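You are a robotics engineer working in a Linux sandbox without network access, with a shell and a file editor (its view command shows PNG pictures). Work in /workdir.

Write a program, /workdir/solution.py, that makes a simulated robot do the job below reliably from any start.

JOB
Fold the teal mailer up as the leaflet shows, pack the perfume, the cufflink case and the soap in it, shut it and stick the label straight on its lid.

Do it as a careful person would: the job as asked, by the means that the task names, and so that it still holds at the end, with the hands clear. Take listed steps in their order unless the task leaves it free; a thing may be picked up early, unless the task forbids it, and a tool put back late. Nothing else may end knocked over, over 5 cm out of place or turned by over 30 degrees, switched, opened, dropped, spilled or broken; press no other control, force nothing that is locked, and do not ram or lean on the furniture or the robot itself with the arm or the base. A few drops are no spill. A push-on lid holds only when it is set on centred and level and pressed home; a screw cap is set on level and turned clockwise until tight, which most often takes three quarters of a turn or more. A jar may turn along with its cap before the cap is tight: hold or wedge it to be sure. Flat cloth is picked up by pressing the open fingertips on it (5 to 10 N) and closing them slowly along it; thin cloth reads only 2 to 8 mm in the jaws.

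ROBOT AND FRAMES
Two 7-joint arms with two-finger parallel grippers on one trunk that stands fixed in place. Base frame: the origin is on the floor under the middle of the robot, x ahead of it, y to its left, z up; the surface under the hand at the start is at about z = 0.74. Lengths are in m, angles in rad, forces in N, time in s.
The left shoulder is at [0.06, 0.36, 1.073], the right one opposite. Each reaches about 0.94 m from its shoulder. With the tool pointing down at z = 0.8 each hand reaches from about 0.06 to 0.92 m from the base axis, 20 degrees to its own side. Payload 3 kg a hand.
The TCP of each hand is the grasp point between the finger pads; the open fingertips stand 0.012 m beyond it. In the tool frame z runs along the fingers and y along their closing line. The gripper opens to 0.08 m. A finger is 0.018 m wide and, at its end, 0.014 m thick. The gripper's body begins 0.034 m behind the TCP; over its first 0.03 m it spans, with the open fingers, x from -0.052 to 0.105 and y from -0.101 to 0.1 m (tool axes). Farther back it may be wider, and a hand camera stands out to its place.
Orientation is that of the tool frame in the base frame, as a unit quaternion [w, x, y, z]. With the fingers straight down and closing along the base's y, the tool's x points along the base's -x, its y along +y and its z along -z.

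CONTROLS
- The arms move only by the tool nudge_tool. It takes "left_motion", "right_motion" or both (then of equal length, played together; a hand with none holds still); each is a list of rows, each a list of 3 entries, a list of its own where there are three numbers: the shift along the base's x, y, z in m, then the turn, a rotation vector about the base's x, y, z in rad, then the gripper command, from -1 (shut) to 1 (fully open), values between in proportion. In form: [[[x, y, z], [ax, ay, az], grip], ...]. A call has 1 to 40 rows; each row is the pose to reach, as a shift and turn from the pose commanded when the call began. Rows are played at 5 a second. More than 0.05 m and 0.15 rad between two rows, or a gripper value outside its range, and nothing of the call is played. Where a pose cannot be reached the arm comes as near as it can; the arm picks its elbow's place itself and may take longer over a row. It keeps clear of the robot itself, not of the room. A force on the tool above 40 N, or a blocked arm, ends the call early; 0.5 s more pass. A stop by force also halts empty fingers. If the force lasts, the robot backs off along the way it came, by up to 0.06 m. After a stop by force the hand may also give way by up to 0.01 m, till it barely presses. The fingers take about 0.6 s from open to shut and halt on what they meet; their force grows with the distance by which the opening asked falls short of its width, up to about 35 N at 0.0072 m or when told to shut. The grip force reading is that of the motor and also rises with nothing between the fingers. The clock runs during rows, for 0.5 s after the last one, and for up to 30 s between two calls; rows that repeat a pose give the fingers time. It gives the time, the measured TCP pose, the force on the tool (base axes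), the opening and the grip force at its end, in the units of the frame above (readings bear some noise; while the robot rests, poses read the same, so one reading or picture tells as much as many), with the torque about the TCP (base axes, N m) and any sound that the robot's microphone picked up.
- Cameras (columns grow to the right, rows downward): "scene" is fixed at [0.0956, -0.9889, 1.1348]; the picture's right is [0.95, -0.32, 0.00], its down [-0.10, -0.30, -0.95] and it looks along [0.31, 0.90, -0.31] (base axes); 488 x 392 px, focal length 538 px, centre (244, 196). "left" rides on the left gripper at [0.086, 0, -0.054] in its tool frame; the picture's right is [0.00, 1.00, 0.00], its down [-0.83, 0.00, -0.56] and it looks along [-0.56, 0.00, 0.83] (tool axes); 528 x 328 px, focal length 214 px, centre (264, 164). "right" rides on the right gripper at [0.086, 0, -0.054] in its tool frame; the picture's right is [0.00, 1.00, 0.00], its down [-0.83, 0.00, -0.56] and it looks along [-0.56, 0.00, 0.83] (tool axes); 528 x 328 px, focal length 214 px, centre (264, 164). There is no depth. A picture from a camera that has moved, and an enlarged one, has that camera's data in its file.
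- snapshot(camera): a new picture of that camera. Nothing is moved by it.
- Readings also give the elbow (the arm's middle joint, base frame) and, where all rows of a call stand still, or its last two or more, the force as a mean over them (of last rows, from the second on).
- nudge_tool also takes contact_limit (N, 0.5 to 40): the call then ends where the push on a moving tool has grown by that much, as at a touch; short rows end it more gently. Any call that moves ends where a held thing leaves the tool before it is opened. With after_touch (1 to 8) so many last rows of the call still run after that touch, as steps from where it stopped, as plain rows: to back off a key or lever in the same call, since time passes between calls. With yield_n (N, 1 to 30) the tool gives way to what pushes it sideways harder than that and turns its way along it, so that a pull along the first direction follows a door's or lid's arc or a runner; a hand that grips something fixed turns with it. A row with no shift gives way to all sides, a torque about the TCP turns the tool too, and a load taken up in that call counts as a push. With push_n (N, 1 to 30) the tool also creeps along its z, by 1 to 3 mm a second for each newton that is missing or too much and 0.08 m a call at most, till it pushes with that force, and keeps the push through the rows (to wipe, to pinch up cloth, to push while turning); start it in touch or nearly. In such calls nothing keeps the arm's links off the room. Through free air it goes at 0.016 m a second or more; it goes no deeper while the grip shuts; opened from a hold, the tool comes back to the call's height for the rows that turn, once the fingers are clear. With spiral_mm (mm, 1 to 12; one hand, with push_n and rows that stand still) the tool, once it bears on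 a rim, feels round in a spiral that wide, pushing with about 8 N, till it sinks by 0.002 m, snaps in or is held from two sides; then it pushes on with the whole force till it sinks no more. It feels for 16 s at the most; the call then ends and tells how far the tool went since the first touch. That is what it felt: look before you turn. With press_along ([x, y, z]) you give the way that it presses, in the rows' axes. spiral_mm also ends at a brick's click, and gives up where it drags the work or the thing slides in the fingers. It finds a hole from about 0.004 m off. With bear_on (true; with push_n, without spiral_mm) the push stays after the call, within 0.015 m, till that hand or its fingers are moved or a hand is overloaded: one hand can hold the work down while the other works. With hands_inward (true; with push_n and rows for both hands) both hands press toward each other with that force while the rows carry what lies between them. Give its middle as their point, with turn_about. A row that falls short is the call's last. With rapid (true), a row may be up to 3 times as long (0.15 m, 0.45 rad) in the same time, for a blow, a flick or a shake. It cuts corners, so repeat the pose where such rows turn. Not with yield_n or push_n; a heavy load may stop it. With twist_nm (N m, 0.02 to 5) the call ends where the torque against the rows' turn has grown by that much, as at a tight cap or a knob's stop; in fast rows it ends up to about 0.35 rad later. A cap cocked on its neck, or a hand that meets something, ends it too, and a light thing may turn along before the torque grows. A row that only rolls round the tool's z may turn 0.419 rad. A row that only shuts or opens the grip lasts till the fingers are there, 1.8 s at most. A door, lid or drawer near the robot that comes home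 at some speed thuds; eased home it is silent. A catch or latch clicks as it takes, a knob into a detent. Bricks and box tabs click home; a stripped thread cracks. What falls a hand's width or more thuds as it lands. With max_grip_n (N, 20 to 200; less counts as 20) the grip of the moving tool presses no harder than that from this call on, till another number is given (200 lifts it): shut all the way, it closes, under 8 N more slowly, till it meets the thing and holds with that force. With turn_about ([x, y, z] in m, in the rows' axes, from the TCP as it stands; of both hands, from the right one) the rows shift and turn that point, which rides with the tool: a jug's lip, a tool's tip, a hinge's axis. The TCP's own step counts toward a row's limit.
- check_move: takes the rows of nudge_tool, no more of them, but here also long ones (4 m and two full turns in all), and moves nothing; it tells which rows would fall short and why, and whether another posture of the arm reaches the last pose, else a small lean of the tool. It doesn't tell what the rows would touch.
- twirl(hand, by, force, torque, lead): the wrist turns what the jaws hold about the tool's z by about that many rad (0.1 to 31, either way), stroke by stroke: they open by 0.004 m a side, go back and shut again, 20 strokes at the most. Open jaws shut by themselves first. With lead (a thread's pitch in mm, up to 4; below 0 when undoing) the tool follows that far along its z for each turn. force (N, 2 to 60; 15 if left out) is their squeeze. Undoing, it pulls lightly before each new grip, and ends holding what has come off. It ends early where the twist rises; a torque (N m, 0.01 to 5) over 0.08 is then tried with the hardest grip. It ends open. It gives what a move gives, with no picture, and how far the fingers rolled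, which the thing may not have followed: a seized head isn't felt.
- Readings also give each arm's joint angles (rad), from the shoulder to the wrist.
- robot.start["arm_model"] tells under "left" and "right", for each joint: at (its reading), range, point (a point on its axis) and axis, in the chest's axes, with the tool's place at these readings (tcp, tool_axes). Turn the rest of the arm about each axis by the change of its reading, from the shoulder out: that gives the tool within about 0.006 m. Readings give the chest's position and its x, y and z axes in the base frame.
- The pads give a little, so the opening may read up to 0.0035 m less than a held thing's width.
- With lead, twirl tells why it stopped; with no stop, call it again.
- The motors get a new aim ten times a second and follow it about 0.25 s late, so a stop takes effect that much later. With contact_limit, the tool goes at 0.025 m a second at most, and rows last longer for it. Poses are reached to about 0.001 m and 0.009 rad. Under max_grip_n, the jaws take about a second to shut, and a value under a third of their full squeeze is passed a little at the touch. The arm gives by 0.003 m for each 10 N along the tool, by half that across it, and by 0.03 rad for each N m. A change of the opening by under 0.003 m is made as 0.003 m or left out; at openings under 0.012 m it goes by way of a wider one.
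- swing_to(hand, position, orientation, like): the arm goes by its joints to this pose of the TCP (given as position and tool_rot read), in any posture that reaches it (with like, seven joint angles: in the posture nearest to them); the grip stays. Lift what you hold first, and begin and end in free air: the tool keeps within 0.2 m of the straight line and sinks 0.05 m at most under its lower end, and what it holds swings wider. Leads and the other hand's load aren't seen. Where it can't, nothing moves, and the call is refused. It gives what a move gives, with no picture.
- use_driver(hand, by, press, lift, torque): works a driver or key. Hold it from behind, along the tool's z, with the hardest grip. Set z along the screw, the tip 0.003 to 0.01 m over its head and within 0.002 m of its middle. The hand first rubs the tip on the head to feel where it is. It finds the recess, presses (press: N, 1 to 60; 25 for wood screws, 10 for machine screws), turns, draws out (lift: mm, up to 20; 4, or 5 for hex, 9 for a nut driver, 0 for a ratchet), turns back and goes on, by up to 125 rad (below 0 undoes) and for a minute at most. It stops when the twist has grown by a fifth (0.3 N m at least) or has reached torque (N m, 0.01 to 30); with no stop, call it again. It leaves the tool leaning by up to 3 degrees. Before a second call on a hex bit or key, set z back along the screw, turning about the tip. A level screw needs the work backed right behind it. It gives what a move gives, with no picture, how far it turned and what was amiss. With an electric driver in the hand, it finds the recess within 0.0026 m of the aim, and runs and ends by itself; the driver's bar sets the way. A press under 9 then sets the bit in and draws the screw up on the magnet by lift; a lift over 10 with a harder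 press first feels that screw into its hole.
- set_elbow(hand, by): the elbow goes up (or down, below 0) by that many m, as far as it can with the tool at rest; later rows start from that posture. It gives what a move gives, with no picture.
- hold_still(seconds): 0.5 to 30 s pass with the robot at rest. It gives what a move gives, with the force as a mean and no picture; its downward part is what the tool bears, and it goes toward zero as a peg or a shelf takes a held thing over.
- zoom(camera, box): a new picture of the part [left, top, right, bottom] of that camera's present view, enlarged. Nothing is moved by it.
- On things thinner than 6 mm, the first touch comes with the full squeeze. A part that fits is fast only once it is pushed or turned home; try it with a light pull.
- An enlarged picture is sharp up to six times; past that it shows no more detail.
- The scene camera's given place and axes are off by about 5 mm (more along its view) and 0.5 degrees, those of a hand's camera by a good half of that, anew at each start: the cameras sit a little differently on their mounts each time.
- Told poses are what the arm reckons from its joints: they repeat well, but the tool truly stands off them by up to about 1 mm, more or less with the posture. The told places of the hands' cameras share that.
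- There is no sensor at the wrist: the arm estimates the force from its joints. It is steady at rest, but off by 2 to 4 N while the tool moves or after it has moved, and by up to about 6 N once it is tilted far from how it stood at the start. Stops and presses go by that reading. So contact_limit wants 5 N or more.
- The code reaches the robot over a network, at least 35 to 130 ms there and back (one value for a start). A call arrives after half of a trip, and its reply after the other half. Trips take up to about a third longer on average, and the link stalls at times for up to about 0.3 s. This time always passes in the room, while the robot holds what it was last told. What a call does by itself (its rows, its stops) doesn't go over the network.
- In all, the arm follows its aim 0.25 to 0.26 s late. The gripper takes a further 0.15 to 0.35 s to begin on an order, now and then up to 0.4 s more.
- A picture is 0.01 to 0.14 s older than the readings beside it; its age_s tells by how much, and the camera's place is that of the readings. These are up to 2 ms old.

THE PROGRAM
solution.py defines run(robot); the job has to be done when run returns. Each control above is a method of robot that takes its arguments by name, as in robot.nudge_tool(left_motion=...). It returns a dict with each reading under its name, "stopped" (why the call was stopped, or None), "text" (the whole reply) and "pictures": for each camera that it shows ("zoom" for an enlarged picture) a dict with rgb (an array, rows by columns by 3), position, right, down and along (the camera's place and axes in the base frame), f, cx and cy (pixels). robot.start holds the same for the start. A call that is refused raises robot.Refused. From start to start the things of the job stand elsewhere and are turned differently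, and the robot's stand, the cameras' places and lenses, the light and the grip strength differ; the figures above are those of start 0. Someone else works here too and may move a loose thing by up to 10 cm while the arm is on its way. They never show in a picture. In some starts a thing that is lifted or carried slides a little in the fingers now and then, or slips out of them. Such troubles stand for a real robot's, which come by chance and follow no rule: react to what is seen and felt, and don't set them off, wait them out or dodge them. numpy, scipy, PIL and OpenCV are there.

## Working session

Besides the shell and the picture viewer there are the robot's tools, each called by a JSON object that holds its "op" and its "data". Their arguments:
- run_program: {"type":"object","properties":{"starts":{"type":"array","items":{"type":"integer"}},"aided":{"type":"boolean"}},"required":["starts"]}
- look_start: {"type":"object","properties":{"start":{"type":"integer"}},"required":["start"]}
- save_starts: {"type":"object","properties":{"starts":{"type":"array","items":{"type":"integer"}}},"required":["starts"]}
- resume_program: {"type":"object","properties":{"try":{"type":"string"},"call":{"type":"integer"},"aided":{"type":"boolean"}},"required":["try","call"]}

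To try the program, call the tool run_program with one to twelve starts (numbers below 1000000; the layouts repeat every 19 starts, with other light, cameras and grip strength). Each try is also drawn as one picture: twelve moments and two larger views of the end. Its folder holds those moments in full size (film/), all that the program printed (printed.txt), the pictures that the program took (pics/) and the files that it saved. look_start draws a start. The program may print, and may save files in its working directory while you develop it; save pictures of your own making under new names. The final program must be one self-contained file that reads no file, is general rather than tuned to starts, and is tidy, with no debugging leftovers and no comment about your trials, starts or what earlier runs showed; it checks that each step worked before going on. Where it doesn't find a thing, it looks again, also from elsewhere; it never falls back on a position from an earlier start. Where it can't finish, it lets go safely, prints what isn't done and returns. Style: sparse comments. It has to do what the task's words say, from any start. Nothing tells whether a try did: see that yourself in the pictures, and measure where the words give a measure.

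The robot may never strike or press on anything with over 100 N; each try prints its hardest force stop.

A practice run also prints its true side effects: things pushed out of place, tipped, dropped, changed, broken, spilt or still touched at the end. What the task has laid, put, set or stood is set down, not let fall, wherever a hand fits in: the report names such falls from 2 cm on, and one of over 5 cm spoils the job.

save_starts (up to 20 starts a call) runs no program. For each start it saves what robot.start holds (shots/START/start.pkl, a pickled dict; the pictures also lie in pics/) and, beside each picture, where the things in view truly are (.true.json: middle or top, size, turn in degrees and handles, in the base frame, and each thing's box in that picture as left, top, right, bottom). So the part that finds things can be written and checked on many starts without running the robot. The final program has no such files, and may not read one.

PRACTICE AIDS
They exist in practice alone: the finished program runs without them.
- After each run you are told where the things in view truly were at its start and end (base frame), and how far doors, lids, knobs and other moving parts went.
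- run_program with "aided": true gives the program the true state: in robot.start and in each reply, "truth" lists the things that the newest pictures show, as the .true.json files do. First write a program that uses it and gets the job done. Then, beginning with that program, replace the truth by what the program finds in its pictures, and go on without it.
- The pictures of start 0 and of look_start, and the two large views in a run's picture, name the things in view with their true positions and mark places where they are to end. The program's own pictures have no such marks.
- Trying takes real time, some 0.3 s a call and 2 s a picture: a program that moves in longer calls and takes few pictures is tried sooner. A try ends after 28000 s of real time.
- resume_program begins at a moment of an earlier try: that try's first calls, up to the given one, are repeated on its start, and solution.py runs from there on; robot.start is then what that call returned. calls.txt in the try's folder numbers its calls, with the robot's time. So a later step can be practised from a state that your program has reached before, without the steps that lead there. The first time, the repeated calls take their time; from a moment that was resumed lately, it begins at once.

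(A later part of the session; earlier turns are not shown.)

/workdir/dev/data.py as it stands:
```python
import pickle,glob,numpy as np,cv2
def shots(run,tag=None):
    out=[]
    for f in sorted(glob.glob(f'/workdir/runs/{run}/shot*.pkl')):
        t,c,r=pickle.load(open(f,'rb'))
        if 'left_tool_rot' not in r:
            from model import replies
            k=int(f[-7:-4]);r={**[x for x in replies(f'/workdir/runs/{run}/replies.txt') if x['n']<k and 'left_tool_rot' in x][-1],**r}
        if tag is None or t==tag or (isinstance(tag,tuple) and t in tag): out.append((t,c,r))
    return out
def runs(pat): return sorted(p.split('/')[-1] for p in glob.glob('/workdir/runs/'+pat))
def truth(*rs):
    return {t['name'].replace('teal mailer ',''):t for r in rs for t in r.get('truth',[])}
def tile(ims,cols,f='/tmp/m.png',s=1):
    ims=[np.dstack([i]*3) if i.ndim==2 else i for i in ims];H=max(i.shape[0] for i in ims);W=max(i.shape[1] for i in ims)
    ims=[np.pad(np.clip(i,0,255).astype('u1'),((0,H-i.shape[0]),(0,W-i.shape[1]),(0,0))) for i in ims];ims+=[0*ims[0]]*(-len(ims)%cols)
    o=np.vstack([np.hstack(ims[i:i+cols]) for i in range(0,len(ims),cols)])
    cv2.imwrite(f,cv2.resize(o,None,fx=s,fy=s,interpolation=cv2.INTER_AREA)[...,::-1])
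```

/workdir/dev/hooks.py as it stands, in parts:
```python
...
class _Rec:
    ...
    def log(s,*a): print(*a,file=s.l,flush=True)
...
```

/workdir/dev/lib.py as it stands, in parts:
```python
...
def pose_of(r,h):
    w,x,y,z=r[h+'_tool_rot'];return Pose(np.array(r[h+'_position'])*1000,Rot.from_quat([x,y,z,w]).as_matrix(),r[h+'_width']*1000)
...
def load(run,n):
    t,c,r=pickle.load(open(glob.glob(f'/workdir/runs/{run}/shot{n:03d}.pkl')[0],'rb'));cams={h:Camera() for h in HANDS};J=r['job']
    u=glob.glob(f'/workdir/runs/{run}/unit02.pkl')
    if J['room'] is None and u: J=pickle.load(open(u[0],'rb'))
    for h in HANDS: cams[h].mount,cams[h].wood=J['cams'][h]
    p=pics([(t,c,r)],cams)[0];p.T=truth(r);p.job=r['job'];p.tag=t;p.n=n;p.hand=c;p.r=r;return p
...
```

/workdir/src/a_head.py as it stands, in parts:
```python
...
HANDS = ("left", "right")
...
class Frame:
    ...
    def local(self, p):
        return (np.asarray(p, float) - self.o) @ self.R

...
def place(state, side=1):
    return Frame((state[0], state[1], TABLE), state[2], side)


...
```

```bash
cd /workdir && grep -n "^40[0-5] " runs/080_start26/log.txt | cut -c1-260; ls runs/080_start26 | grep -E "shot(38|39|40|41)"; sed -n 1,60p dev/lib.py; grep -n "truth\|LLW" dev/hooks.py | head -20
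```

```text
367:400 792s shut_lid+19   mailer=525,88,741,-88,0 perfume=525,125,754,3,0 case=548,66,753,91,0 soap=502,65,752,-88,0 LWT=79 TF=85 LID=2 
368:401 795s shut_lid+20   mailer=522,90,741,-88,0 perfume=524,127,754,2,0 case=546,68,753,90,0 soap=499,67,752,-88,0 BW=91 TF=93 LID=48 
369:402 798s shut_lid+21   mailer=524,89,741,-87,0 soap=501,66,752,-87,0 FW=91 TF=104 LID=62 
370:403 799s shut_lid+22   mailer=527,87,741,-85,0 perfume=527,125,754,4,0 case=551,66,753,93,0 soap=505,63,752,-86,0 BW=89 TF=100 LID=29 
371:404 807s shut_lid+23 lF=12,8,-1 rF=-16,-12,10  mailer=543,88,741,-79,0 perfume=538,127,754,11,0 case=568,70,753,99,0 soap=522,62,752,-79,0 TF=110 LID=68 
372:405 810s shut_lid+24   mailer=543,86,741,-80,0 perfume=539,126,754,9,0 case=568,67,753,98,0 soap=522,60,752,-81,0 TF=63 LID=38 
shot388.pkl
shot389.pkl
shot391.pkl
shot394.pkl
shot407.pkl
shot408.pkl
shot411.pkl
shot414.pkl
import glob as _g
for _f in sorted(_g.glob('/workdir/src/*.py')): exec(compile(open(_f).read(),_f,'exec'))
from data import *
np.set_printoptions(precision=1,suppress=True,linewidth=200)
def pose_of(r,h):
    w,x,y,z=r[h+'_tool_rot'];return Pose(np.array(r[h+'_position'])*1000,Rot.from_quat([x,y,z,w]).as_matrix(),r[h+'_width']*1000)
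def pics(S,cams):
    return [Picture(r['pictures'][c],cams[c],[P for h in HANDS for P in hand_hulls(pose_of(r,h))[4*(h==c):]]) for t,c,r in S]
def tstate(t): return np.array([t['centre'][0]*1000,t['centre'][1]*1000,t['yaw']])
def show(p,thing,state,s=2,reach=2.5,base=None):
    im=cv2.resize(np.clip(p.rgb*p.camera.wood if base is None else np.dstack([base*160+60]*3),0,255).astype('u1'),None,fx=s,fy=s,interpolation=cv2.INTER_CUBIC)
    i,u,n,o,st=p.edges(thing,state,reach)
    for a,b,c in zip(u,o,st): cv2.circle(im,tuple(np.round(((a+.5)*s-.5)*8).astype(int).tolist()),10,(0,255,0) if c>.25 and abs(b)<1.5 else (255,0,0),-1,cv2.LINE_AA,3)
    return im
TN={'front':'front wall','back':'back wall','lid':'lid','tuck':'tuck flap'}
for _h in HANDS:
    for _a,_b in(('front ear','front ear'),('back ear','back ear'),('outer','outer wall'),('top','wall top'),('inner','inner wall'),('wing','lid wing')): TN[f'{_h} {_a}']=f'{_h} {_b}'
def ab(n): return ''.join(w[0] for w in TN[n].split()).upper() if n!='lid' else 'LID'
def load(run,n):
    t,c,r=pickle.load(open(glob.glob(f'/workdir/runs/{run}/shot{n:03d}.pkl')[0],'rb'));cams={h:Camera() for h in HANDS};J=r['job']
    u=glob.glob(f'/workdir/runs/{run}/unit02.pkl')
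    if J['room'] is None and u: J=pickle.load(open(u[0],'rb'))
    for h in HANDS: cams[h].mount,cams[h].wood=J['cams'][h]
    p=pics([(t,c,r)],cams)[0];p.T=truth(r);p.job=r['job'];p.tag=t;p.n=n;p.hand=c;p.r=r;return p
def true_state(T):
    m=Mailer();m.state[:3]=tstate(T['teal mailer'])
    for a,b in TN.items():
        if b in T: m[a]=T[b]['now']
    return m.state
def groups(run,tag):
    out=[]
    for f in sorted(glob.glob(f'/workdir/runs/{run}/shot*.pkl')):
        n=int(f[-7:-4])
        if pickle.load(open(f,'rb'))[0].startswith(tag):
            if out and n-out[-1][-1]<=4 and not (len(out[-1])>=4): out[-1].append(n)
            else: out.append([n])
    return out
def raw(p): return np.clip(p.rgb*p.camera.wood,0,255)
18:        new={t['name'].replace('teal mailer ',''):t for t in o.get('truth',[])};s.T.update(new);out=''
34:                _pk.dump((where,kw['camera'],{**{a:b for a,b in s.job.arms.reply.items() if a!='pictures'},**o,'truth':list(s.T.values()),'job':_state(s.job)}),open(f'shot{s.n:03d}.pkl','wb'));d=s.note(o)
```

View /workdir/runs/080_start26/film.png

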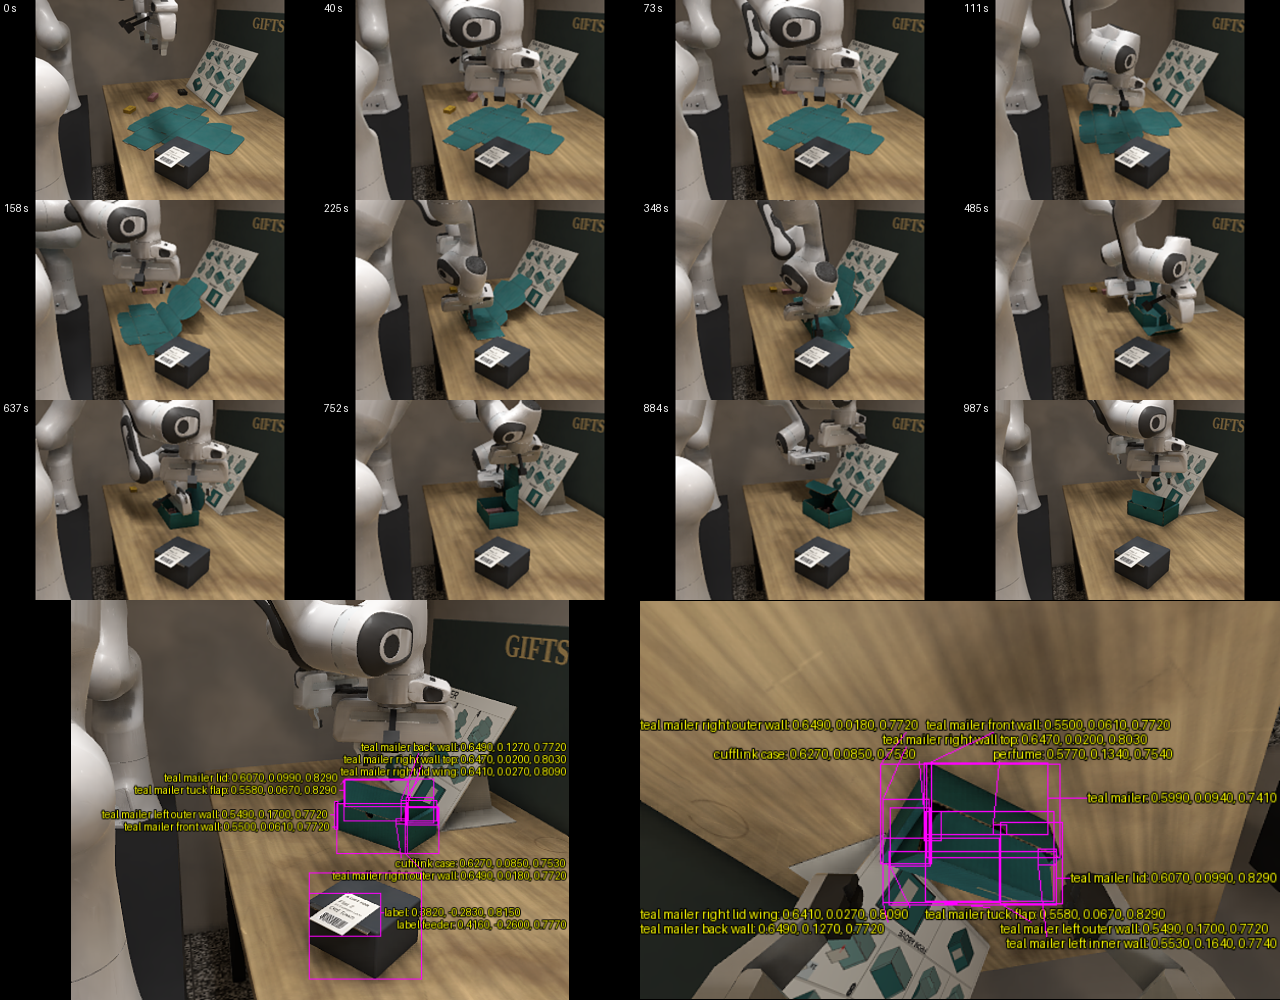

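```bash
cd /workdir && for n in 26 21 23 24 25 28 37; do echo "== $n"; ./lg 080_start$n 18 19 220 | grep look; done; grep -n -A12 "^#* *402" runs/080_start26/replies.txt | cut -c1-400 | head -40; cat src/d_arms.py
```

```text
== 26
  >look 522,90,-90 share=0.81 ov=0.58 err=-0.4,0.9,0.2
== 21
  >look 514,52,-95 share=0.82 ov=0.54 err=1.0,0.3,-0.1
== 23
  >look 450,125,-90 share=0.82 ov=0.58 err=-0.8,1.1,0.1
== 24
  >look 493,-2,-90 share=0.82 ov=0.56 err=-0.1,-0.3,-0.2
== 25
  >look 519,43,-90 share=0.82 ov=0.56 err=1.1,0.1,0.5
== 28
  >look 571,90,-90 share=0.79 ov=0.55 err=-0.6,-0.6,0.1
== 37
  >look 461,20,-91 share=0.80 ov=0.55 err=-1.3,-1.2,0.1


class Chain:
    """Kinematics of one arm."""

    def __init__(self, start, hand):
        self.hand, m = hand, start["arm_model"][hand]
        C, c = np.array(start["chest axes"]).T, np.array(start["chest position"])
        self.at, self.range = np.array(m["at"]), np.array(m["range"])
        self.point, self.axis = (np.array(m["point"]) @ C.T + c) * 1000, unit(np.array(m["axis"]) @ C.T)
        self.tcp, self.R = (C @ m["tcp"] + c) * 1000, C @ np.array(m["tool_axes"]).T

    def forward(self, q):
        """The tool's pose, its Jacobian and the joints' places."""
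        R, t, points, axes = np.eye(3), np.zeros(3), [], []
        for p, a, Q in zip(self.point, self.axis, Rot.from_rotvec(self.axis * (q - self.at)[:, None]).as_matrix()):
            points.append(R @ p + t)
            axes.append(R @ a)
            t, R = t + R @ (p - Q @ p), R @ Q
        pose = Pose(R @ self.tcp + t, R @ self.R)
        return pose, np.vstack([np.cross(axes, pose.p - points).T / 300, np.transpose(axes)]), points

    def follow(self, q, goal, steps=2):
        for _ in range(steps):
            pose, J, _ = self.forward(q)
            error = np.r_[(goal.p - pose.p) / 300, Rot.from_matrix(goal.R @ pose.R.T).as_rotvec()]
            q = q + J.T @ np.linalg.solve(J @ J.T + 1e-3 * np.eye(6), error)
        return q

    def easy(self, goal):
        """The joint angles for a pose with the elbow up and a little out, which keeps the forearms apart."""
        q = self.at
        for pose in route(self.hand, Pose(self.tcp, self.R), goal) + [goal] * 6:
            q = self.follow(q + (q[2] - ELBOW_OUT) * np.array((0.7, 0, -0.7, 0, 0, 0, 0)), pose)
        return q

    def margin(self, q):
        return np.minimum(q - self.range[:, 0], self.range[:, 1] - q)

    def balls(self, q):
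        """Middles of balls that stand for the wrist, forearm and elbow, and for the shoulder."""
        pose, J, points = self.forward(q)
        inward, back = SIDE[self.hand] * J[3:, 5], unit(points[3] - points[4])
        forearm = points[4] + np.array([(85, 0), (85, 60), (55, 130), (0, 220), (30, 390)]) @ (inward, back)
        elbow, shoulder = points[3] + np.outer((-55, 55), J[3:, 3]), points[0] + np.outer((-80, 0, 80), J[3:, 1])
        return np.vstack([forearm, elbow, pose.p - 230 * pose.R[:, 2]]), shoulder

    def trace(self, q, path):
        """The joint angles along a path, as the arm would pick them."""
        return np.array([q := self.follow(q, pose) for pose in spaced([[self.forward(q)[0]] + path])[0]])

    def postures(self, q):
        """Other joint angles that leave the tool where it is."""
        pose = self.forward(q)[0]
        for sign in (1, -1):
            x, way = q, None
            for _ in range(5):
                v = np.linalg.svd(self.forward(x)[1])[2][-1]
                way = v * (sign if way is None else np.sign(v @ way))
                x = self.follow(x + 0.35 * way, pose, 3)
                yield x


def spaced(paths, step=40):
    """Cuts paths that are played together into rows, leaving out their first poses."""
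    n = max(map(len, paths))
    paths, rows = [p + p[-1:] * (n - len(p)) for p in paths], [[] for _ in paths]
    for i in range(n - 1):
        k = int(max((p[i].gap(p[i + 1]) / (step, 0.14)).max() for p in paths) - 1e-6) + 1
        for p, out in zip(paths, rows):
            out += [p[i].toward(p[i + 1], (j + 1) / k) for j in range(k)]
    return rows


def lean_and_roll(A, B):
    lean = Rot.align_vectors([B[:, 2]], [A[:, 2]])[0]
    return lean.as_rotvec(), np.degrees(Rot.from_matrix((lean.as_matrix() @ A).T @ B).as_rotvec()[2])


def route(hand, a, b):
    """Poses from a to b that lean the tool directly and roll it the way that does not wind up the wrist."""
    lean, roll = lean_and_roll(a.R, b.R)
    slack = down(180 + 60 * SIDE[hand])
    unwound = lean_and_roll(slack, b.R)[1] - lean_and_roll(slack, a.R)[1]
    roll = unwound + wrap(roll - unwound)
    n = int(max(np.linalg.norm(b.p - a.p) / 39, np.hypot(np.linalg.norm(lean), np.radians(roll)) / 0.135)) + 1
    return [Pose(a.p + (b.p - a.p) * t, Rot.from_rotvec(lean * t).as_matrix() @ a.R @ rot("z", roll * t), b.w)
            for t in np.arange(1, n + 1) / n]


class Sketch:
    """Stands in for the arms and notes where a step would take the hands."""

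    def __init__(self, aim):
        self.aim, self.poses, self.clicks = aim, [], 0

    def measured(self, hand):
        return self.aim[hand]

    def force(self, hand):
        return np.zeros(3)

    def move(self, paths, step=40, **options):
        lists = [[self.aim[h]] + (p if isinstance(p, list) else [p]) for h, p in paths.items()]
        self.play(dict(zip(paths, spaced(lists, step))), **options)

    def go(self, goals, **options):
        """Through free air by way of the given poses."""
        lists = {h: p if isinstance(p, list) else [p] for h, p in goals.items()}
        self.move({h: sum((route(h, a, b) for a, b in zip([self.aim[h]] + p, p)), []) for h, p in lists.items()}, **options)

    def play(self, rows, **options):
        for hand, poses in rows.items():
            self.poses += poses
            self.aim[hand] = poses[-1]

    def prepare(self, hand, path, alone=True):
        pass

    def unwind(self, hand, leeway=0.7):
        pass


class Arms(Sketch):
    def __init__(self, robot):
        self.robot, self.reply = robot, robot.start
        self.chain = {h: Chain(robot.start, h) for h in HANDS}
        super().__init__({h: self.measured(h) for h in HANDS})

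    def measured(self, hand):
        w, x, y, z = self.reply[hand + "_tool_rot"]
        return Pose(np.array(self.reply[hand + "_position"]) * 1000, Rot.from_quat([x, y, z, w]).as_matrix(),
                    np.clip(self.reply[hand + "_width"] * 1000, 0, 80))

    def force(self, hand):
        return np.array(self.reply[hand + "_wrist_force"])

    def motion(self, hand, poses):
        a = self.aim[hand]
        return [[((q.p - a.p) / 1000).tolist(), Rot.from_matrix(q.R @ a.R.T).as_rotvec().tolist(),
                 float(np.clip(q.w / 40 - 1, -1, 1))] for q in poses]

    def play(self, rows, carrying=False, **options):
        while any(rows.values()):
            part = {h: poses[:40] for h, poses in rows.items()}
            try:
                self.reply = self.robot.nudge_tool(**{h + "_motion": self.motion(h, p) for h, p in part.items()}, **options)
            except self.robot.Refused as refusal:
                raise Stopped(str(refusal)) from None
            text = self.reply["text"]
            short = [1000 * float(m) + 200 * float(rad) for m, rad in re.findall(r"short by ([\d.]+) m and ([\d.]+) rad", text)]
            why = self.reply["stopped"] or "out of reach" * (max(short, default=0) > 15)
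            row = int((re.findall(r"stopped in row (\d+)", text) or [41])[0])
            self.clicks += " ".join(re.findall(r"heard: (.*)", text)).count("click")
            self.aim.update({h: poses[:row][-1] for h, poses in part.items()})
            for h in HANDS:
                now = self.measured(h).jaws(self.aim[h].w)
                if why or short or now.gap(self.aim[h])[0] > max(1.3, np.linalg.norm(self.force(h))):
                    self.aim[h] = now
            if why and (carrying or "left the tool" not in why):
                raise (Cramped if short or "robot's body" in why else Stopped)(why)
            rows = {h: poses[max(1, row - 1):] for h, poses in rows.items()}

    def visit(self, poses):
        """Takes the hands to poses in the open, keeping their height until they are nearly there."""
        poses = {h: self.uncramped(h, q) for h, q in poses.items()}
        try:
            self.go({h: [self.aloft(h, q), q] for h, q in poses.items()})
        except Cramped:
            for hand, pose in poses.items():
                self.swing(hand, pose)
            self.go(poses)
        for hand in poses:
            self.unwind(hand)

    def aloft(self, hand, q):
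        return q.up(max(0, min(self.aim[hand].p[2], TABLE + 210) - q.p[2]))

    def joints(self, hand):
        return np.array(self.reply[hand + "_joint angles"])

    def prepare(self, hand, path, alone=True):
        """In free air, takes a posture from which the path stays inside the joints' ranges and clear of the robot."""
        chain, now = self.chain[hand], self.joints(hand)
        other = [self.chain[h].balls(self.joints(h))[0] for h in HANDS if h != hand and alone]

        def gap(q):
            forearm, shoulder = chain.balls(q)
            return np.linalg.norm(forearm[:, None] - np.vstack([shoulder, *other]), axis=-1).min() - 110

        def worth(q):
            Q = chain.trace(q, path)
            room = min(0.5, np.delete(chain.margin(Q), 3, 1).min())
            tight = max(0, 45 - min(map(gap, Q[::-4])))
            return room - 0.1 * np.abs(Q[:, 4]).max() - 0.05 * np.linalg.norm(q - now) - tight / 120

        stay = worth(now)
        best = max(chain.easy(self.aim[hand]), *chain.postures(now), key=worth) if stay < 0.3 else now
        if best is not now and worth(best) > stay + 0.08:
            self.swing(hand, self.aim[hand], best)

    def unwind(self, hand, leeway=0.7):
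        q = self.joints(hand)
        if not -leeway < q[2] - ELBOW_OUT < 0.7 or abs(q[4]) > 1.7:
            self.swing(hand, self.aim[hand])

    def swing(self, hand, pose, joints=None):
        x, y, z, w = Rot.from_matrix(pose.R).as_quat().tolist()
        like = (self.chain[hand].easy(pose) if joints is None else joints).tolist()
        with suppress(self.robot.Refused):
            self.reply = self.robot.swing_to(hand=hand, position=(pose.p / 1000).tolist(), orientation=[w, x, y, z], like=like)
            self.aim[hand] = (self.measured(hand) if self.reply["stopped"] else pose).jaws(self.aim[hand].w)

    def uncramped(self, hand, q):
        """The pose, moved away from the shoulder if the elbow cannot fold that far."""
        out = (q.p - 207 * q.R[:, 2] - self.chain[hand].point[0]) * (1, 1, 0)
        return q.shifted(unit(out) * max(0, 315 - np.linalg.norm(out)))
```

```bash
cd /workdir; head -c 1500 runs/080_start26/replies.txt; cat dev/hooks.py
```

```text
== 1 nudge_tool
time_s: 1.8
left_position: [0.4619, 0.2395, 1.0922]
left_tool_rot: [-0.088, 0.0, 0.996, -0.001]
left_wrist_force: [0.2, 1.0, -0.1]
left_ft_torque: [-0.15, -0.08, -0.04]
left_width: 0.0799
left_grasp_force: 0.1
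left_joint angles: [0.117, -0.304, 0.14, 2.311, 0.091, 1.306, 0.216]
left_elbow: [0.0421, 0.3501, 1.3989]
right_position: [0.4622, -0.2408, 1.092]
right_tool_rot: [-0.087, 0.0, 0.996, -0.001]
right_wrist_force: [-1.4, -1.4, -0.5]
right_ft_torque: [0.1, -0.11, -0.06]
right_width: 0.0799
right_grasp_force: 0.1
right_joint angles: [0.372, -0.302, -0.096, 2.311, 0.019, 1.3, 0.278]
right_elbow: [0.048, -0.3727, 1.3989]
left joints allow a turn about the tool's z of: [4.014, -1.92]
right joints allow a turn about the tool's z of: [1.92, -4.887]
chest position: [-0.0, 0.0001, 1.0728]
chest axes: [[1.0, -0.0001, 0.0001], [0.0001, 1.0, 0.0], [-0.0001, 0.0, 1.0]]
== 2 snapshot
taken
== 3 snapshot
taken
== 4 nudge_tool
time_s: 5.3
left_position: [0.4798, 0.2399, 1.0925]
left_tool_rot: [-0.001, 0.706, 0.708, 0.0]
left_wrist_force: [0.2, 0.2, 0.0]
left_ft_torque: [-0.1, 0.05, 0.07]
left_width: 0.0799
left_grasp_force: 0.0
left_joint angles: [0.316, -0.351, -0.033, 2.388, -0.014, 1.108, -1.279]
left_elbow: [0.031, 0.372, 1.398]
right_position: [0.4799, -0.2402, 1.0924]
right_tool_rot: [-0.001, 0.708, -0.706, 0.001]
right_wrist_force: [-0.2, -0.8, 0.7]
right_ft_torque: [0.16, -0.27, -0.1]
right_width: 0.0799
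right_grasp_force: 0.1
right_joint angles: [0.552, -0.365, -0

# ---- dev hooks
import pickle as _pk, sys as _sys, time as _time, traceback as _tb, base64 as _b64
_TN={'front':'front wall','back':'back wall','lid':'lid','tuck':'tuck flap'}
for _h in HANDS:
    for _a,_b in(('front ear','front ear'),('back ear','back ear'),('outer','outer wall'),('top','wall top'),('inner','inner wall'),('wing','lid wing')): _TN[f'{_h} {_a}']=f'{_h} {_b}'
def _ab(n): return ''.join(w[0] for w in n.split()).upper() if n!='lid' else 'LID'
def _v(x,d=0): return ','.join(f'{a:.{d}f}' for a in np.ravel(x))
def _ts(t): return np.r_[np.array(t['centre'])*1000,t['yaw'],t['tilt']]
class _Done(Exception): pass
_CHEAT=False
class _Rec:
    def __init__(s,r):
        s.r=r;s.start=r.start;s.Refused=r.Refused;s.n=_RESUME['n'] if _RESUME else 0;s.f=open('replies.txt','w');s.l=open('log.txt','w');s.T={};s.seen={};s.t=0;s.job=None;s.note(r.start)
    def log(s,*a): print(*a,file=s.l,flush=True)
    def note(s,o):
        new={t['name'].replace('teal mailer ',''):t for t in o.get('truth',[])};s.T.update(new);out=''
        s.fresh=getattr(s,'fresh') | set(new) if 'fresh' in s.__dict__ else set()
        for n,t in s.T.items():
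            v=np.array([t['now']]) if 'now' in t else _ts(t) if 'tilt' in t else None
            if v is not None and np.abs(v-s.seen.get(n,0)).max()>1.6: s.seen[n]=v;out+=f" {_ab(n) if 'now' in t else n.split()[-1]}={_v(v)}"
        return out
    def __getattr__(s,k):
        def f(**kw):
            fr=_sys._getframe(1)
            while fr.f_code.co_name in('play','move','go','visit','views','picture','<listcomp>','g'): fr=fr.f_back
            where=f'{fr.f_code.co_name}+{fr.f_lineno-fr.f_code.co_firstlineno}'
            s.n+=1
            try: o=getattr(s.r,k)(**kw)
            except s.Refused as e: s.log(s.n,where,'!! REFUSED',k,e);raise
            s.f.write(f'== {s.n} {k}\n'+o.get('text','')+'\n');s.f.flush()
            if k=='snapshot':
                _pk.dump((where,kw['camera'],{**{a:b for a,b in s.job.arms.reply.items() if a!='pictures'},**o,'truth':list(s.T.values()),'job':_state(s.job)}),open(f'shot{s.n:03d}.pkl','wb'));d=s.note(o)
                if d: s.log(s.n,'shot',d)
            else:
                s.t=o['time_s'];x=' | '.join(l[:110] for l in o['text'].split('\n') if not l.startswith(('stops so far','time_s','left_','right_','chest','left joints allow','right joints allow')))
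                F=' '.join(f"{h[0]}F={_v(o[h+'_wrist_force'])}" for h in HANDS if np.linalg.norm(o[h+'_wrist_force'])>7)
                s.log(s.n,f'{s.t:.0f}s',where if k=='nudge_tool' else k,F,s.note(o),'!! '+x if x else '')
            return o
        return f
def _state(j):
    r=j.room
    return _pk.loads(_pk.dumps(dict(n=j.robot.n,cams={h:(c.mount,c.wood) for h,c in j.cameras.items()},mailer=j.mailer.state,blocks=[(b.state,b.foot,b.size) for b in j.goods+[j.label]],
        room=r and (r.front,r.left,np.r_[r.leaflet.o[:2],r.leaflet.yaw]),spots={k:s.spot for k,s in j.stages.items()},pinching=j.pinching,aim={h:(q.p,q.R,q.w) for h,q in j.arms.aim.items()})))
def _restore(j,S):
    for h,c in j.cameras.items(): c.mount,c.wood=S['cams'][h]
    j.mailer.state=S['mailer'].copy();j.pinching=S['pinching'];j.arms.aim={h:Pose(*q) for h,q in S['aim'].items()}
    for b,v in zip(j.goods+[j.label],S['blocks']): b.state,b.foot,b.size=v
    for h,u in (('left',10),('right',13)):
        if S['i']>u: j.mailer.lock(h)
    j.room=Room(*S['room'],j.label)
    if S['spots']:
        _plan(j)
        for k,s in S['spots'].items(): j.stages[k].spot=s
_plan=Job.plan;_U=dict(i=0,depth=0,trail=[]);_Q={}
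def _unit(name):
    f=getattr(Job,name)
    def g(j,*a,**kw):
        R=j.robot;top=not _U['depth']
        if top:
            _U['i']+=1
            if _RESUME and _U['i']<_RESUME['i']: return
            if _RESUME and _U['i']==_RESUME['i']:
                _restore(j,_RESUME)
                if _U['i']>13: _U['depth']+=1;j.look();_U['depth']-=1
            if _U['i']>_UNTIL: raise _Done()
            tag=getattr(a[0],'__name__',str(a[0])[:24]) if a else name;_U['tag']=f"{_U['i']}:{tag}"
            R.log(f"#### unit {_U['i']} {tag} call {R.n}");_pk.dump({**_state(j),'i':_U['i']},open(f"unit{_U['i']:02d}.pkl",'wb'))
        _U['depth']+=1;t0=_time.process_time()
        if name=='look': R.fresh=set()
        try: return f(j,*a,**kw)
        finally:
            _U['depth']-=1;T=R.T;m=j.mailer
            if name in('look','survey'):
                s=f"  >{name} {_v(m.state[:3])} share={_Q.get('fit',0):.2f} ov={_Q.get('overlap',0):.2f} cpu={_time.process_time()-t0:.1f}"
                if 'teal mailer' in T:
                    s+=' err='+_v(wrap(m.state[:3]-_ts(T['teal mailer'])[[0,1,3]]),1)+''.join(f" {_ab(b)}:{m[a]:.0f}/{T[b]['now']:.0f}" for a,b in _TN.items() if b in T and abs(m[a]-T[b]['now'])>5)
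                else: s+=''.join(f' {_ab(b)}={m[a]:.0f}' for a,b in _TN.items() if abs(m[a])>3)
                R.log(s)
                if name=='look' and 'teal mailer' in T and _CHEAT:
                    tr=_ts(T['teal mailer'])[[0,1,3]]
                    if np.abs(wrap(m.state[:3]-tr)).max()>3.5: m.state[:3]=tr;R.log('  !! CHEAT pose')
                    for a,b in _TN.items():
                        if b in R.fresh and abs(m[a]-T[b]['now'])>14: m[a]=T[b]['now'];R.log('  !! CHEAT',a)
            if name=='survey' and j.room: R.log('  room',j.room.front,j.room.left,_v(_state(j)['room'][2]),f"cal={_Q['calibrate']:.2f} lines={_Q['table_lines']:.2f}",*[_v(c.mount,1) for c in j.cameras.values()])
            if name=='plan': R.log('  spots',*[f'{k}:{_v(s.spot[:2])}({s.cost(s.spot[None,:2])[0]:.0f})' for k,s in j.stages.items()],f'cpu={_time.process_time()-t0:.1f}')
            if name=='find':
                b=a[0];R.log(f"  >find {b.name} {_v(b.state) if b.state is not None else ''} match={_Q['search']:.2f} share={_Q.get('fit',0):.2f}",_v(wrap(b.state-_ts(T[b.name])[[0,1,3]],180),1) if b.name in T and b.state is not None else '')
    setattr(Job,name,g)
for _n in('survey','plan','clear_space','look','fold','lock','retry','stick','find'): _unit(_n)
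def _spy(name):
    f=globals()[name]
    def g(*a,**kw):
        o=f(*a,**kw)
        if name=='fit' and isinstance(a[0],HeldLabel): _U['R'].log('  >held',_v(o[0],1),f'{o[1]:.2f}')
        _Q[name]=o[0]/o[1] if name=='overlap' else o[-1] if isinstance(o,tuple) else o;return o
    globals()[name]=g
for _n in('fit','overlap','search','calibrate','table_lines'): _spy(_n)
_run,_init=run,Job.__init__
def _init2(j,robot): _init(j,robot);robot.job=j
Job.__init__=_init2
def run(robot):
    R=_U['R']=_Rec(robot)
    def init(s,*a): R.log('  !!',type(s).__name__,str(a[0])[:70])
    Trouble.__init__=init
    try: _run(R)
    except _Done: pass
    except Exception: R.log(_tb.format_exc());print(_tb.format_exc()[-300:])
    print(_U.get('tag'),f't={R.t:.0f}')
```

```bash
cd /workdir && cat > dev/rep.py <<'E'
import re,sys,glob,numpy as np,pickle
def replies(run):
    t=open(glob.glob(f'/workdir/runs/{run}/replies.txt')[0]).read();out={}
    for b in t.split('== ')[1:]:
        n=int(b.split()[0]);d={}
        for l in b.split('\n')[1:]:
            if ': ' in l:
                k,v=l.split(': ',1)
                try:d[k]=np.array(eval(v))
                except Exception:d[k]=v
        out[n]=d
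    return out
def calls(run,tag):
    return [(int(l.split()[0]),l.split()[2],l) for l in open(glob.glob(f'/workdir/runs/{run}/log.txt')[0]) if re.match(r'\d+ \d+s '+tag,l)]
E
cat > /tmp/a.py <<'E'
from lib import *
from rep import *
for s in (26,21,23,24,25,28,37):
    run=f'080_start{s}';R=replies(run);U=pickle.load(open(f'/workdir/runs/{run}/unit19.pkl','rb'));F=place(U['mailer'][:3])
    print('==',s)
    for n,tag,l in calls(run,'shut_lid')[:12]:
        if int(tag.split('+')[1]) in (19,20,21):
            r=R[n];print(n,tag,*[f"{h[0]} {F.local(pose_of(r,h).p)} F{F.R.T@r[h+'_wrist_force']}" for h in HANDS])
E
./py /tmp/a.py
```

```text
== 26
400 shut_lid+19 l [-84.8  77.3  55.3] F[0.4 0.5 1.5] r [ -9.4   9.9 193.1] F[ 3.3 -1.5  3.1]
401 shut_lid+20 l [-83.8  76.9  54.6] F[ 0.6 -0.3  0.9] r [ -9.9 -67.  118.2] F[-0.1 -2.5  2.8]
402 shut_lid+21 l [-83.9  77.   54.6] F[0.2 0.3 0.6] r [-10.  -69.9  76.6] F[ 0.4 -2.3  5.2]
== 21
400 shut_lid+19 l [-84.1  77.6  55.4] F[1.6 1.3 3.5] r [ -9.   10.5 192.7] F[ 1.9 -0.8  2.1]
401 shut_lid+20 l [-83.7  77.2  54.9] F[2.7 0.  3.7] r [ -9.8 -65.9 118.3] F[ 0.1 -2.3  3.4]
402 shut_lid+21 l [-83.9  77.5  55. ] F[2.5 1.3 3.2] r [ -9.3 -69.4  75.8] F[ 1.1 -1.3  3. ]
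== 23
397 shut_lid+19 l [-84.2  77.5  55.3] F[-0.6  7.6 -0.3] r [-10.   10.3 192.8] F[-0.1 -1.7  3.1]
398 shut_lid+20 l [-83.8  77.1  54.8] F[-0.9  6.7 -2.3] r [ -9.8 -65.7 117.8] F[-0.8 -1.   3.6]
399 shut_lid+21 l [-83.9  77.   54.8] F[-0.8  6.6 -1.6] r [ -9.4 -68.7  75.8] F[ 0.2 -2.5  0.8]
== 24
397 shut_lid+19 l [-83.8  77.4  55.5] F[-1.1  5.6 -0.1] r [ -8.9  10.3 192.3] F[1.8 0.  3.6]
398 shut_lid+20 l [-83.7  77.   55. ] F[-0.8  4.5 -0.6] r [ -8.9 -66.3 117.4] F[1.5 0.2 3.2]
399 shut_lid+21 l [-83.9  77.2  55.1] F[-1.1  5.2 -0.1] r [ -8.6 -69.6  75.3] F[ 0.7 -0.7  3. ]
== 25
397 shut_lid+19 l [-84.5  77.   55. ] F[-2.6  1.6  6.2] r [ -9.2  10.1 192.8] F[ 0.5 -2.4  2. ]
398 shut_lid+20 l [-84.3  77.4  55.3] F[-2.4  2.5  6.5] r [ -9.3 -66.4 118.9] F[ 2.  -2.1  3.2]
399 shut_lid+21 l [-84.5  77.5  55.2] F[-3.2  2.9  6.9] r [ -8.9 -69.8  74.8] F[ 2.5 -1.4  2.5]
== 28
390 shut_lid+19 l [-84.6  77.1  54.8] F[-3.6  3.7  3.5] r [ -9.5  10.9 192.4] F[-1.7  2.4  3.1]
391 shut_lid+20 l [-84.1  76.9  54.4] F[-3.4  2.9  2. ] r [-10.  -65.6 117.8] F[-2.9  0.3  3.8]
392 shut_lid+21 l [-84.2  76.9  54.3] F[-3.9  2.8  3.4] r [ -9.3 -68.9  75.2] F[-0.1 -1.2  2.5]
== 37
398 shut_lid+19 l [-84.7  77.3  55. ] F[-2.7  3.2  1.7] r [-10.3  10.3 192.8] F[2.7 0.7 2. ]
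399 shut_lid+20 l [-83.8  77.1  54.9] F[-2.1  2.8  0.7] r [-10.1 -66.5 118.2] F[ 3.9 -1.2  5.2]
400 shut_lid+21 l [-84.   77.   54.9] F[-2.4  3.2  0.7] r [ -9.6 -69.7  76.3] F[ 2.1 -0.6  4.6]
```

```bash
cd /workdir && ./lg 080_start31 1 4 220 | head -30; ./lg 080_start31 14 21 220 | head -70
```

```text
#### unit 1 survey call 0
  >find label 664,-325,-97 match=0.84 share=0.33 -0.2,-1.2,-0.4
  >find perfume 724,167,-31 match=0.85 share=1.00 2.6,-0.2,-0.3
  >find cufflink case 646,266,-63 match=0.83 share=0.45 -0.7,0.2,-0.8
  >find soap 457,369,-21 match=0.84 share=0.39 -0.7,0.7,0.4
  >survey 519,13,-117 share=0.39 ov=0.00 err=-0.2,-0.3,0.4
  room 396.0 652.0 896,164,-84 cal=0.95 lines=0.63 1.6,1.8,3.0,0.0,-0.2,0.0 1.3,1.8,-1.5,-0.3,0.2,0.1
#### unit 2 plan call 9
  spots lift:450,5(5) front:550,0(34) back:480,0(1) left:510,0(1) right:520,45(3) finish:505,20(1) aside:500,-110(1) cpu=1.8
#### unit 3 clear_space call 9
  >find cufflink case 647,267,-63 match=0.73 share=0.20 -0.2,1.1,-0.6
18 24s pick+12   case=647,266,778,118,0 
19 26s skirt+7   case=721,290,779,91,0 
20 28s set_down+2   case=721,289,752,91,0 
21 30s set_down+3   case=721,289,750,90,0 
  >find cufflink case 721,289,-87 match=0.74 share=0.20 -0.1,-0.2,2.9
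  >find perfume 724,167,-32 match=0.87 share=1.00 3.2,-0.0,-0.5
  >find cufflink case 722,290,-91 match=0.79 share=0.95 0.6,1.0,-1.0
  >find soap 457,369,-21 match=0.84 share=0.43 -0.6,0.9,-0.4
#### unit 4 look call 26
#### unit 14 the perfume could not be call 274
  >find perfume 722,167,-31 match=0.86 share=0.24 0.5,0.1,0.5
279 548s skirt+7   BW=89 !! the left forearm leant on something, up to 30 N | stopped in row 4 (left hand): the arm was blocked (forearm on something outside); the commanded pose is now th
  !! Stopped stopped in row 4 (left hand): the arm was blocked (forearm on somethin
280 552s withdraw+11   !! the left forearm leant on something, up to 5 N
  >look 521,53,-91 share=0.77 ov=0.86 err=-0.1,-0.4,0.3
  >find perfume 721,167,-30 match=0.86 share=0.22 0.4,0.2,0.7
294 571s skirt+7   mailer=521,52,741,-91,0 !! the left forearm leant on something, up to 32 N | stopped in row 4 (left hand): the arm was blocked (forearm on something outside); the commanded pose is now th
  !! Stopped stopped in row 4 (left hand): the arm was blocked (forearm on somethin
  >look 520,52,-91 share=0.80 ov=0.86 err=-0.6,-0.4,0.3
  >find perfume 721,167,-30 match=0.86 share=0.22 0.4,0.1,0.6
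309 594s skirt+7   !! the left forearm leant on something, up to 27 N | stopped in row 4 (left hand): the arm was blocked (forearm on something outside); the commanded pose is now th
  !! Stopped stopped in row 4 (left hand): the arm was blocked (forearm on somethin
  >look 520,51,-91 share=0.80 ov=0.86 err=-0.7,0.0,0.1
  >find perfume 722,167,-30 match=0.87 share=0.22 1.0,0.1,0.6
324 616s skirt+7   mailer=520,50,741,-91,0 !! the left forearm leant on something, up to 22 N | stopped in row 4 (left hand): the arm was blocked; the commanded pose is now the measured one
  !! Stopped stopped in row 4 (left hand): the arm was blocked; the commanded pose 
  >look 520,50,-91 share=0.81 ov=0.86 err=-0.2,-0.3,0.0
  >find perfume 722,167,-31 match=0.87 share=0.24 0.7,0.1,0.5
339 639s skirt+7   !! the left forearm leant on something, up to 12 N | stopped in row 4 (left hand): the arm was blocked; the commanded pose is now the measured one
  !! Stopped stopped in row 4 (left hand): the arm was blocked; the commanded pose 
  >look 520,49,-91 share=0.81 ov=0.85 err=-0.3,0.3,-0.0
  >find perfume 721,167,-30 match=0.86 share=0.20 0.3,0.2,0.6
354 662s skirt+7   !! the left forearm leant on something, up to 20 N | stopped in row 4 (left hand): the arm was blocked; the commanded pose is now the measured one
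  !! Stopped stopped in row 4 (left hand): the arm was blocked; the commanded pose 
  >look 519,48,-91 share=0.80 ov=0.86 err=0.1,-0.5,-0.0
  >find perfume 721,167,-30 match=0.86 share=0.19 0.4,0.2,0.6
369 685s skirt+7   mailer=519,48,741,-91,0 !! the left forearm leant on something, up to 31 N | stopped in row 4 (left hand): the arm was blocked (forearm on something outside); the commanded pose is now th
  !! Stopped stopped in row 4 (left hand): the arm was blocked (forearm on somethin
  >look 519,48,-91 share=0.80 ov=0.85 err=-0.4,-0.3,-0.0
  !! Trouble the perfume could not be packed
```

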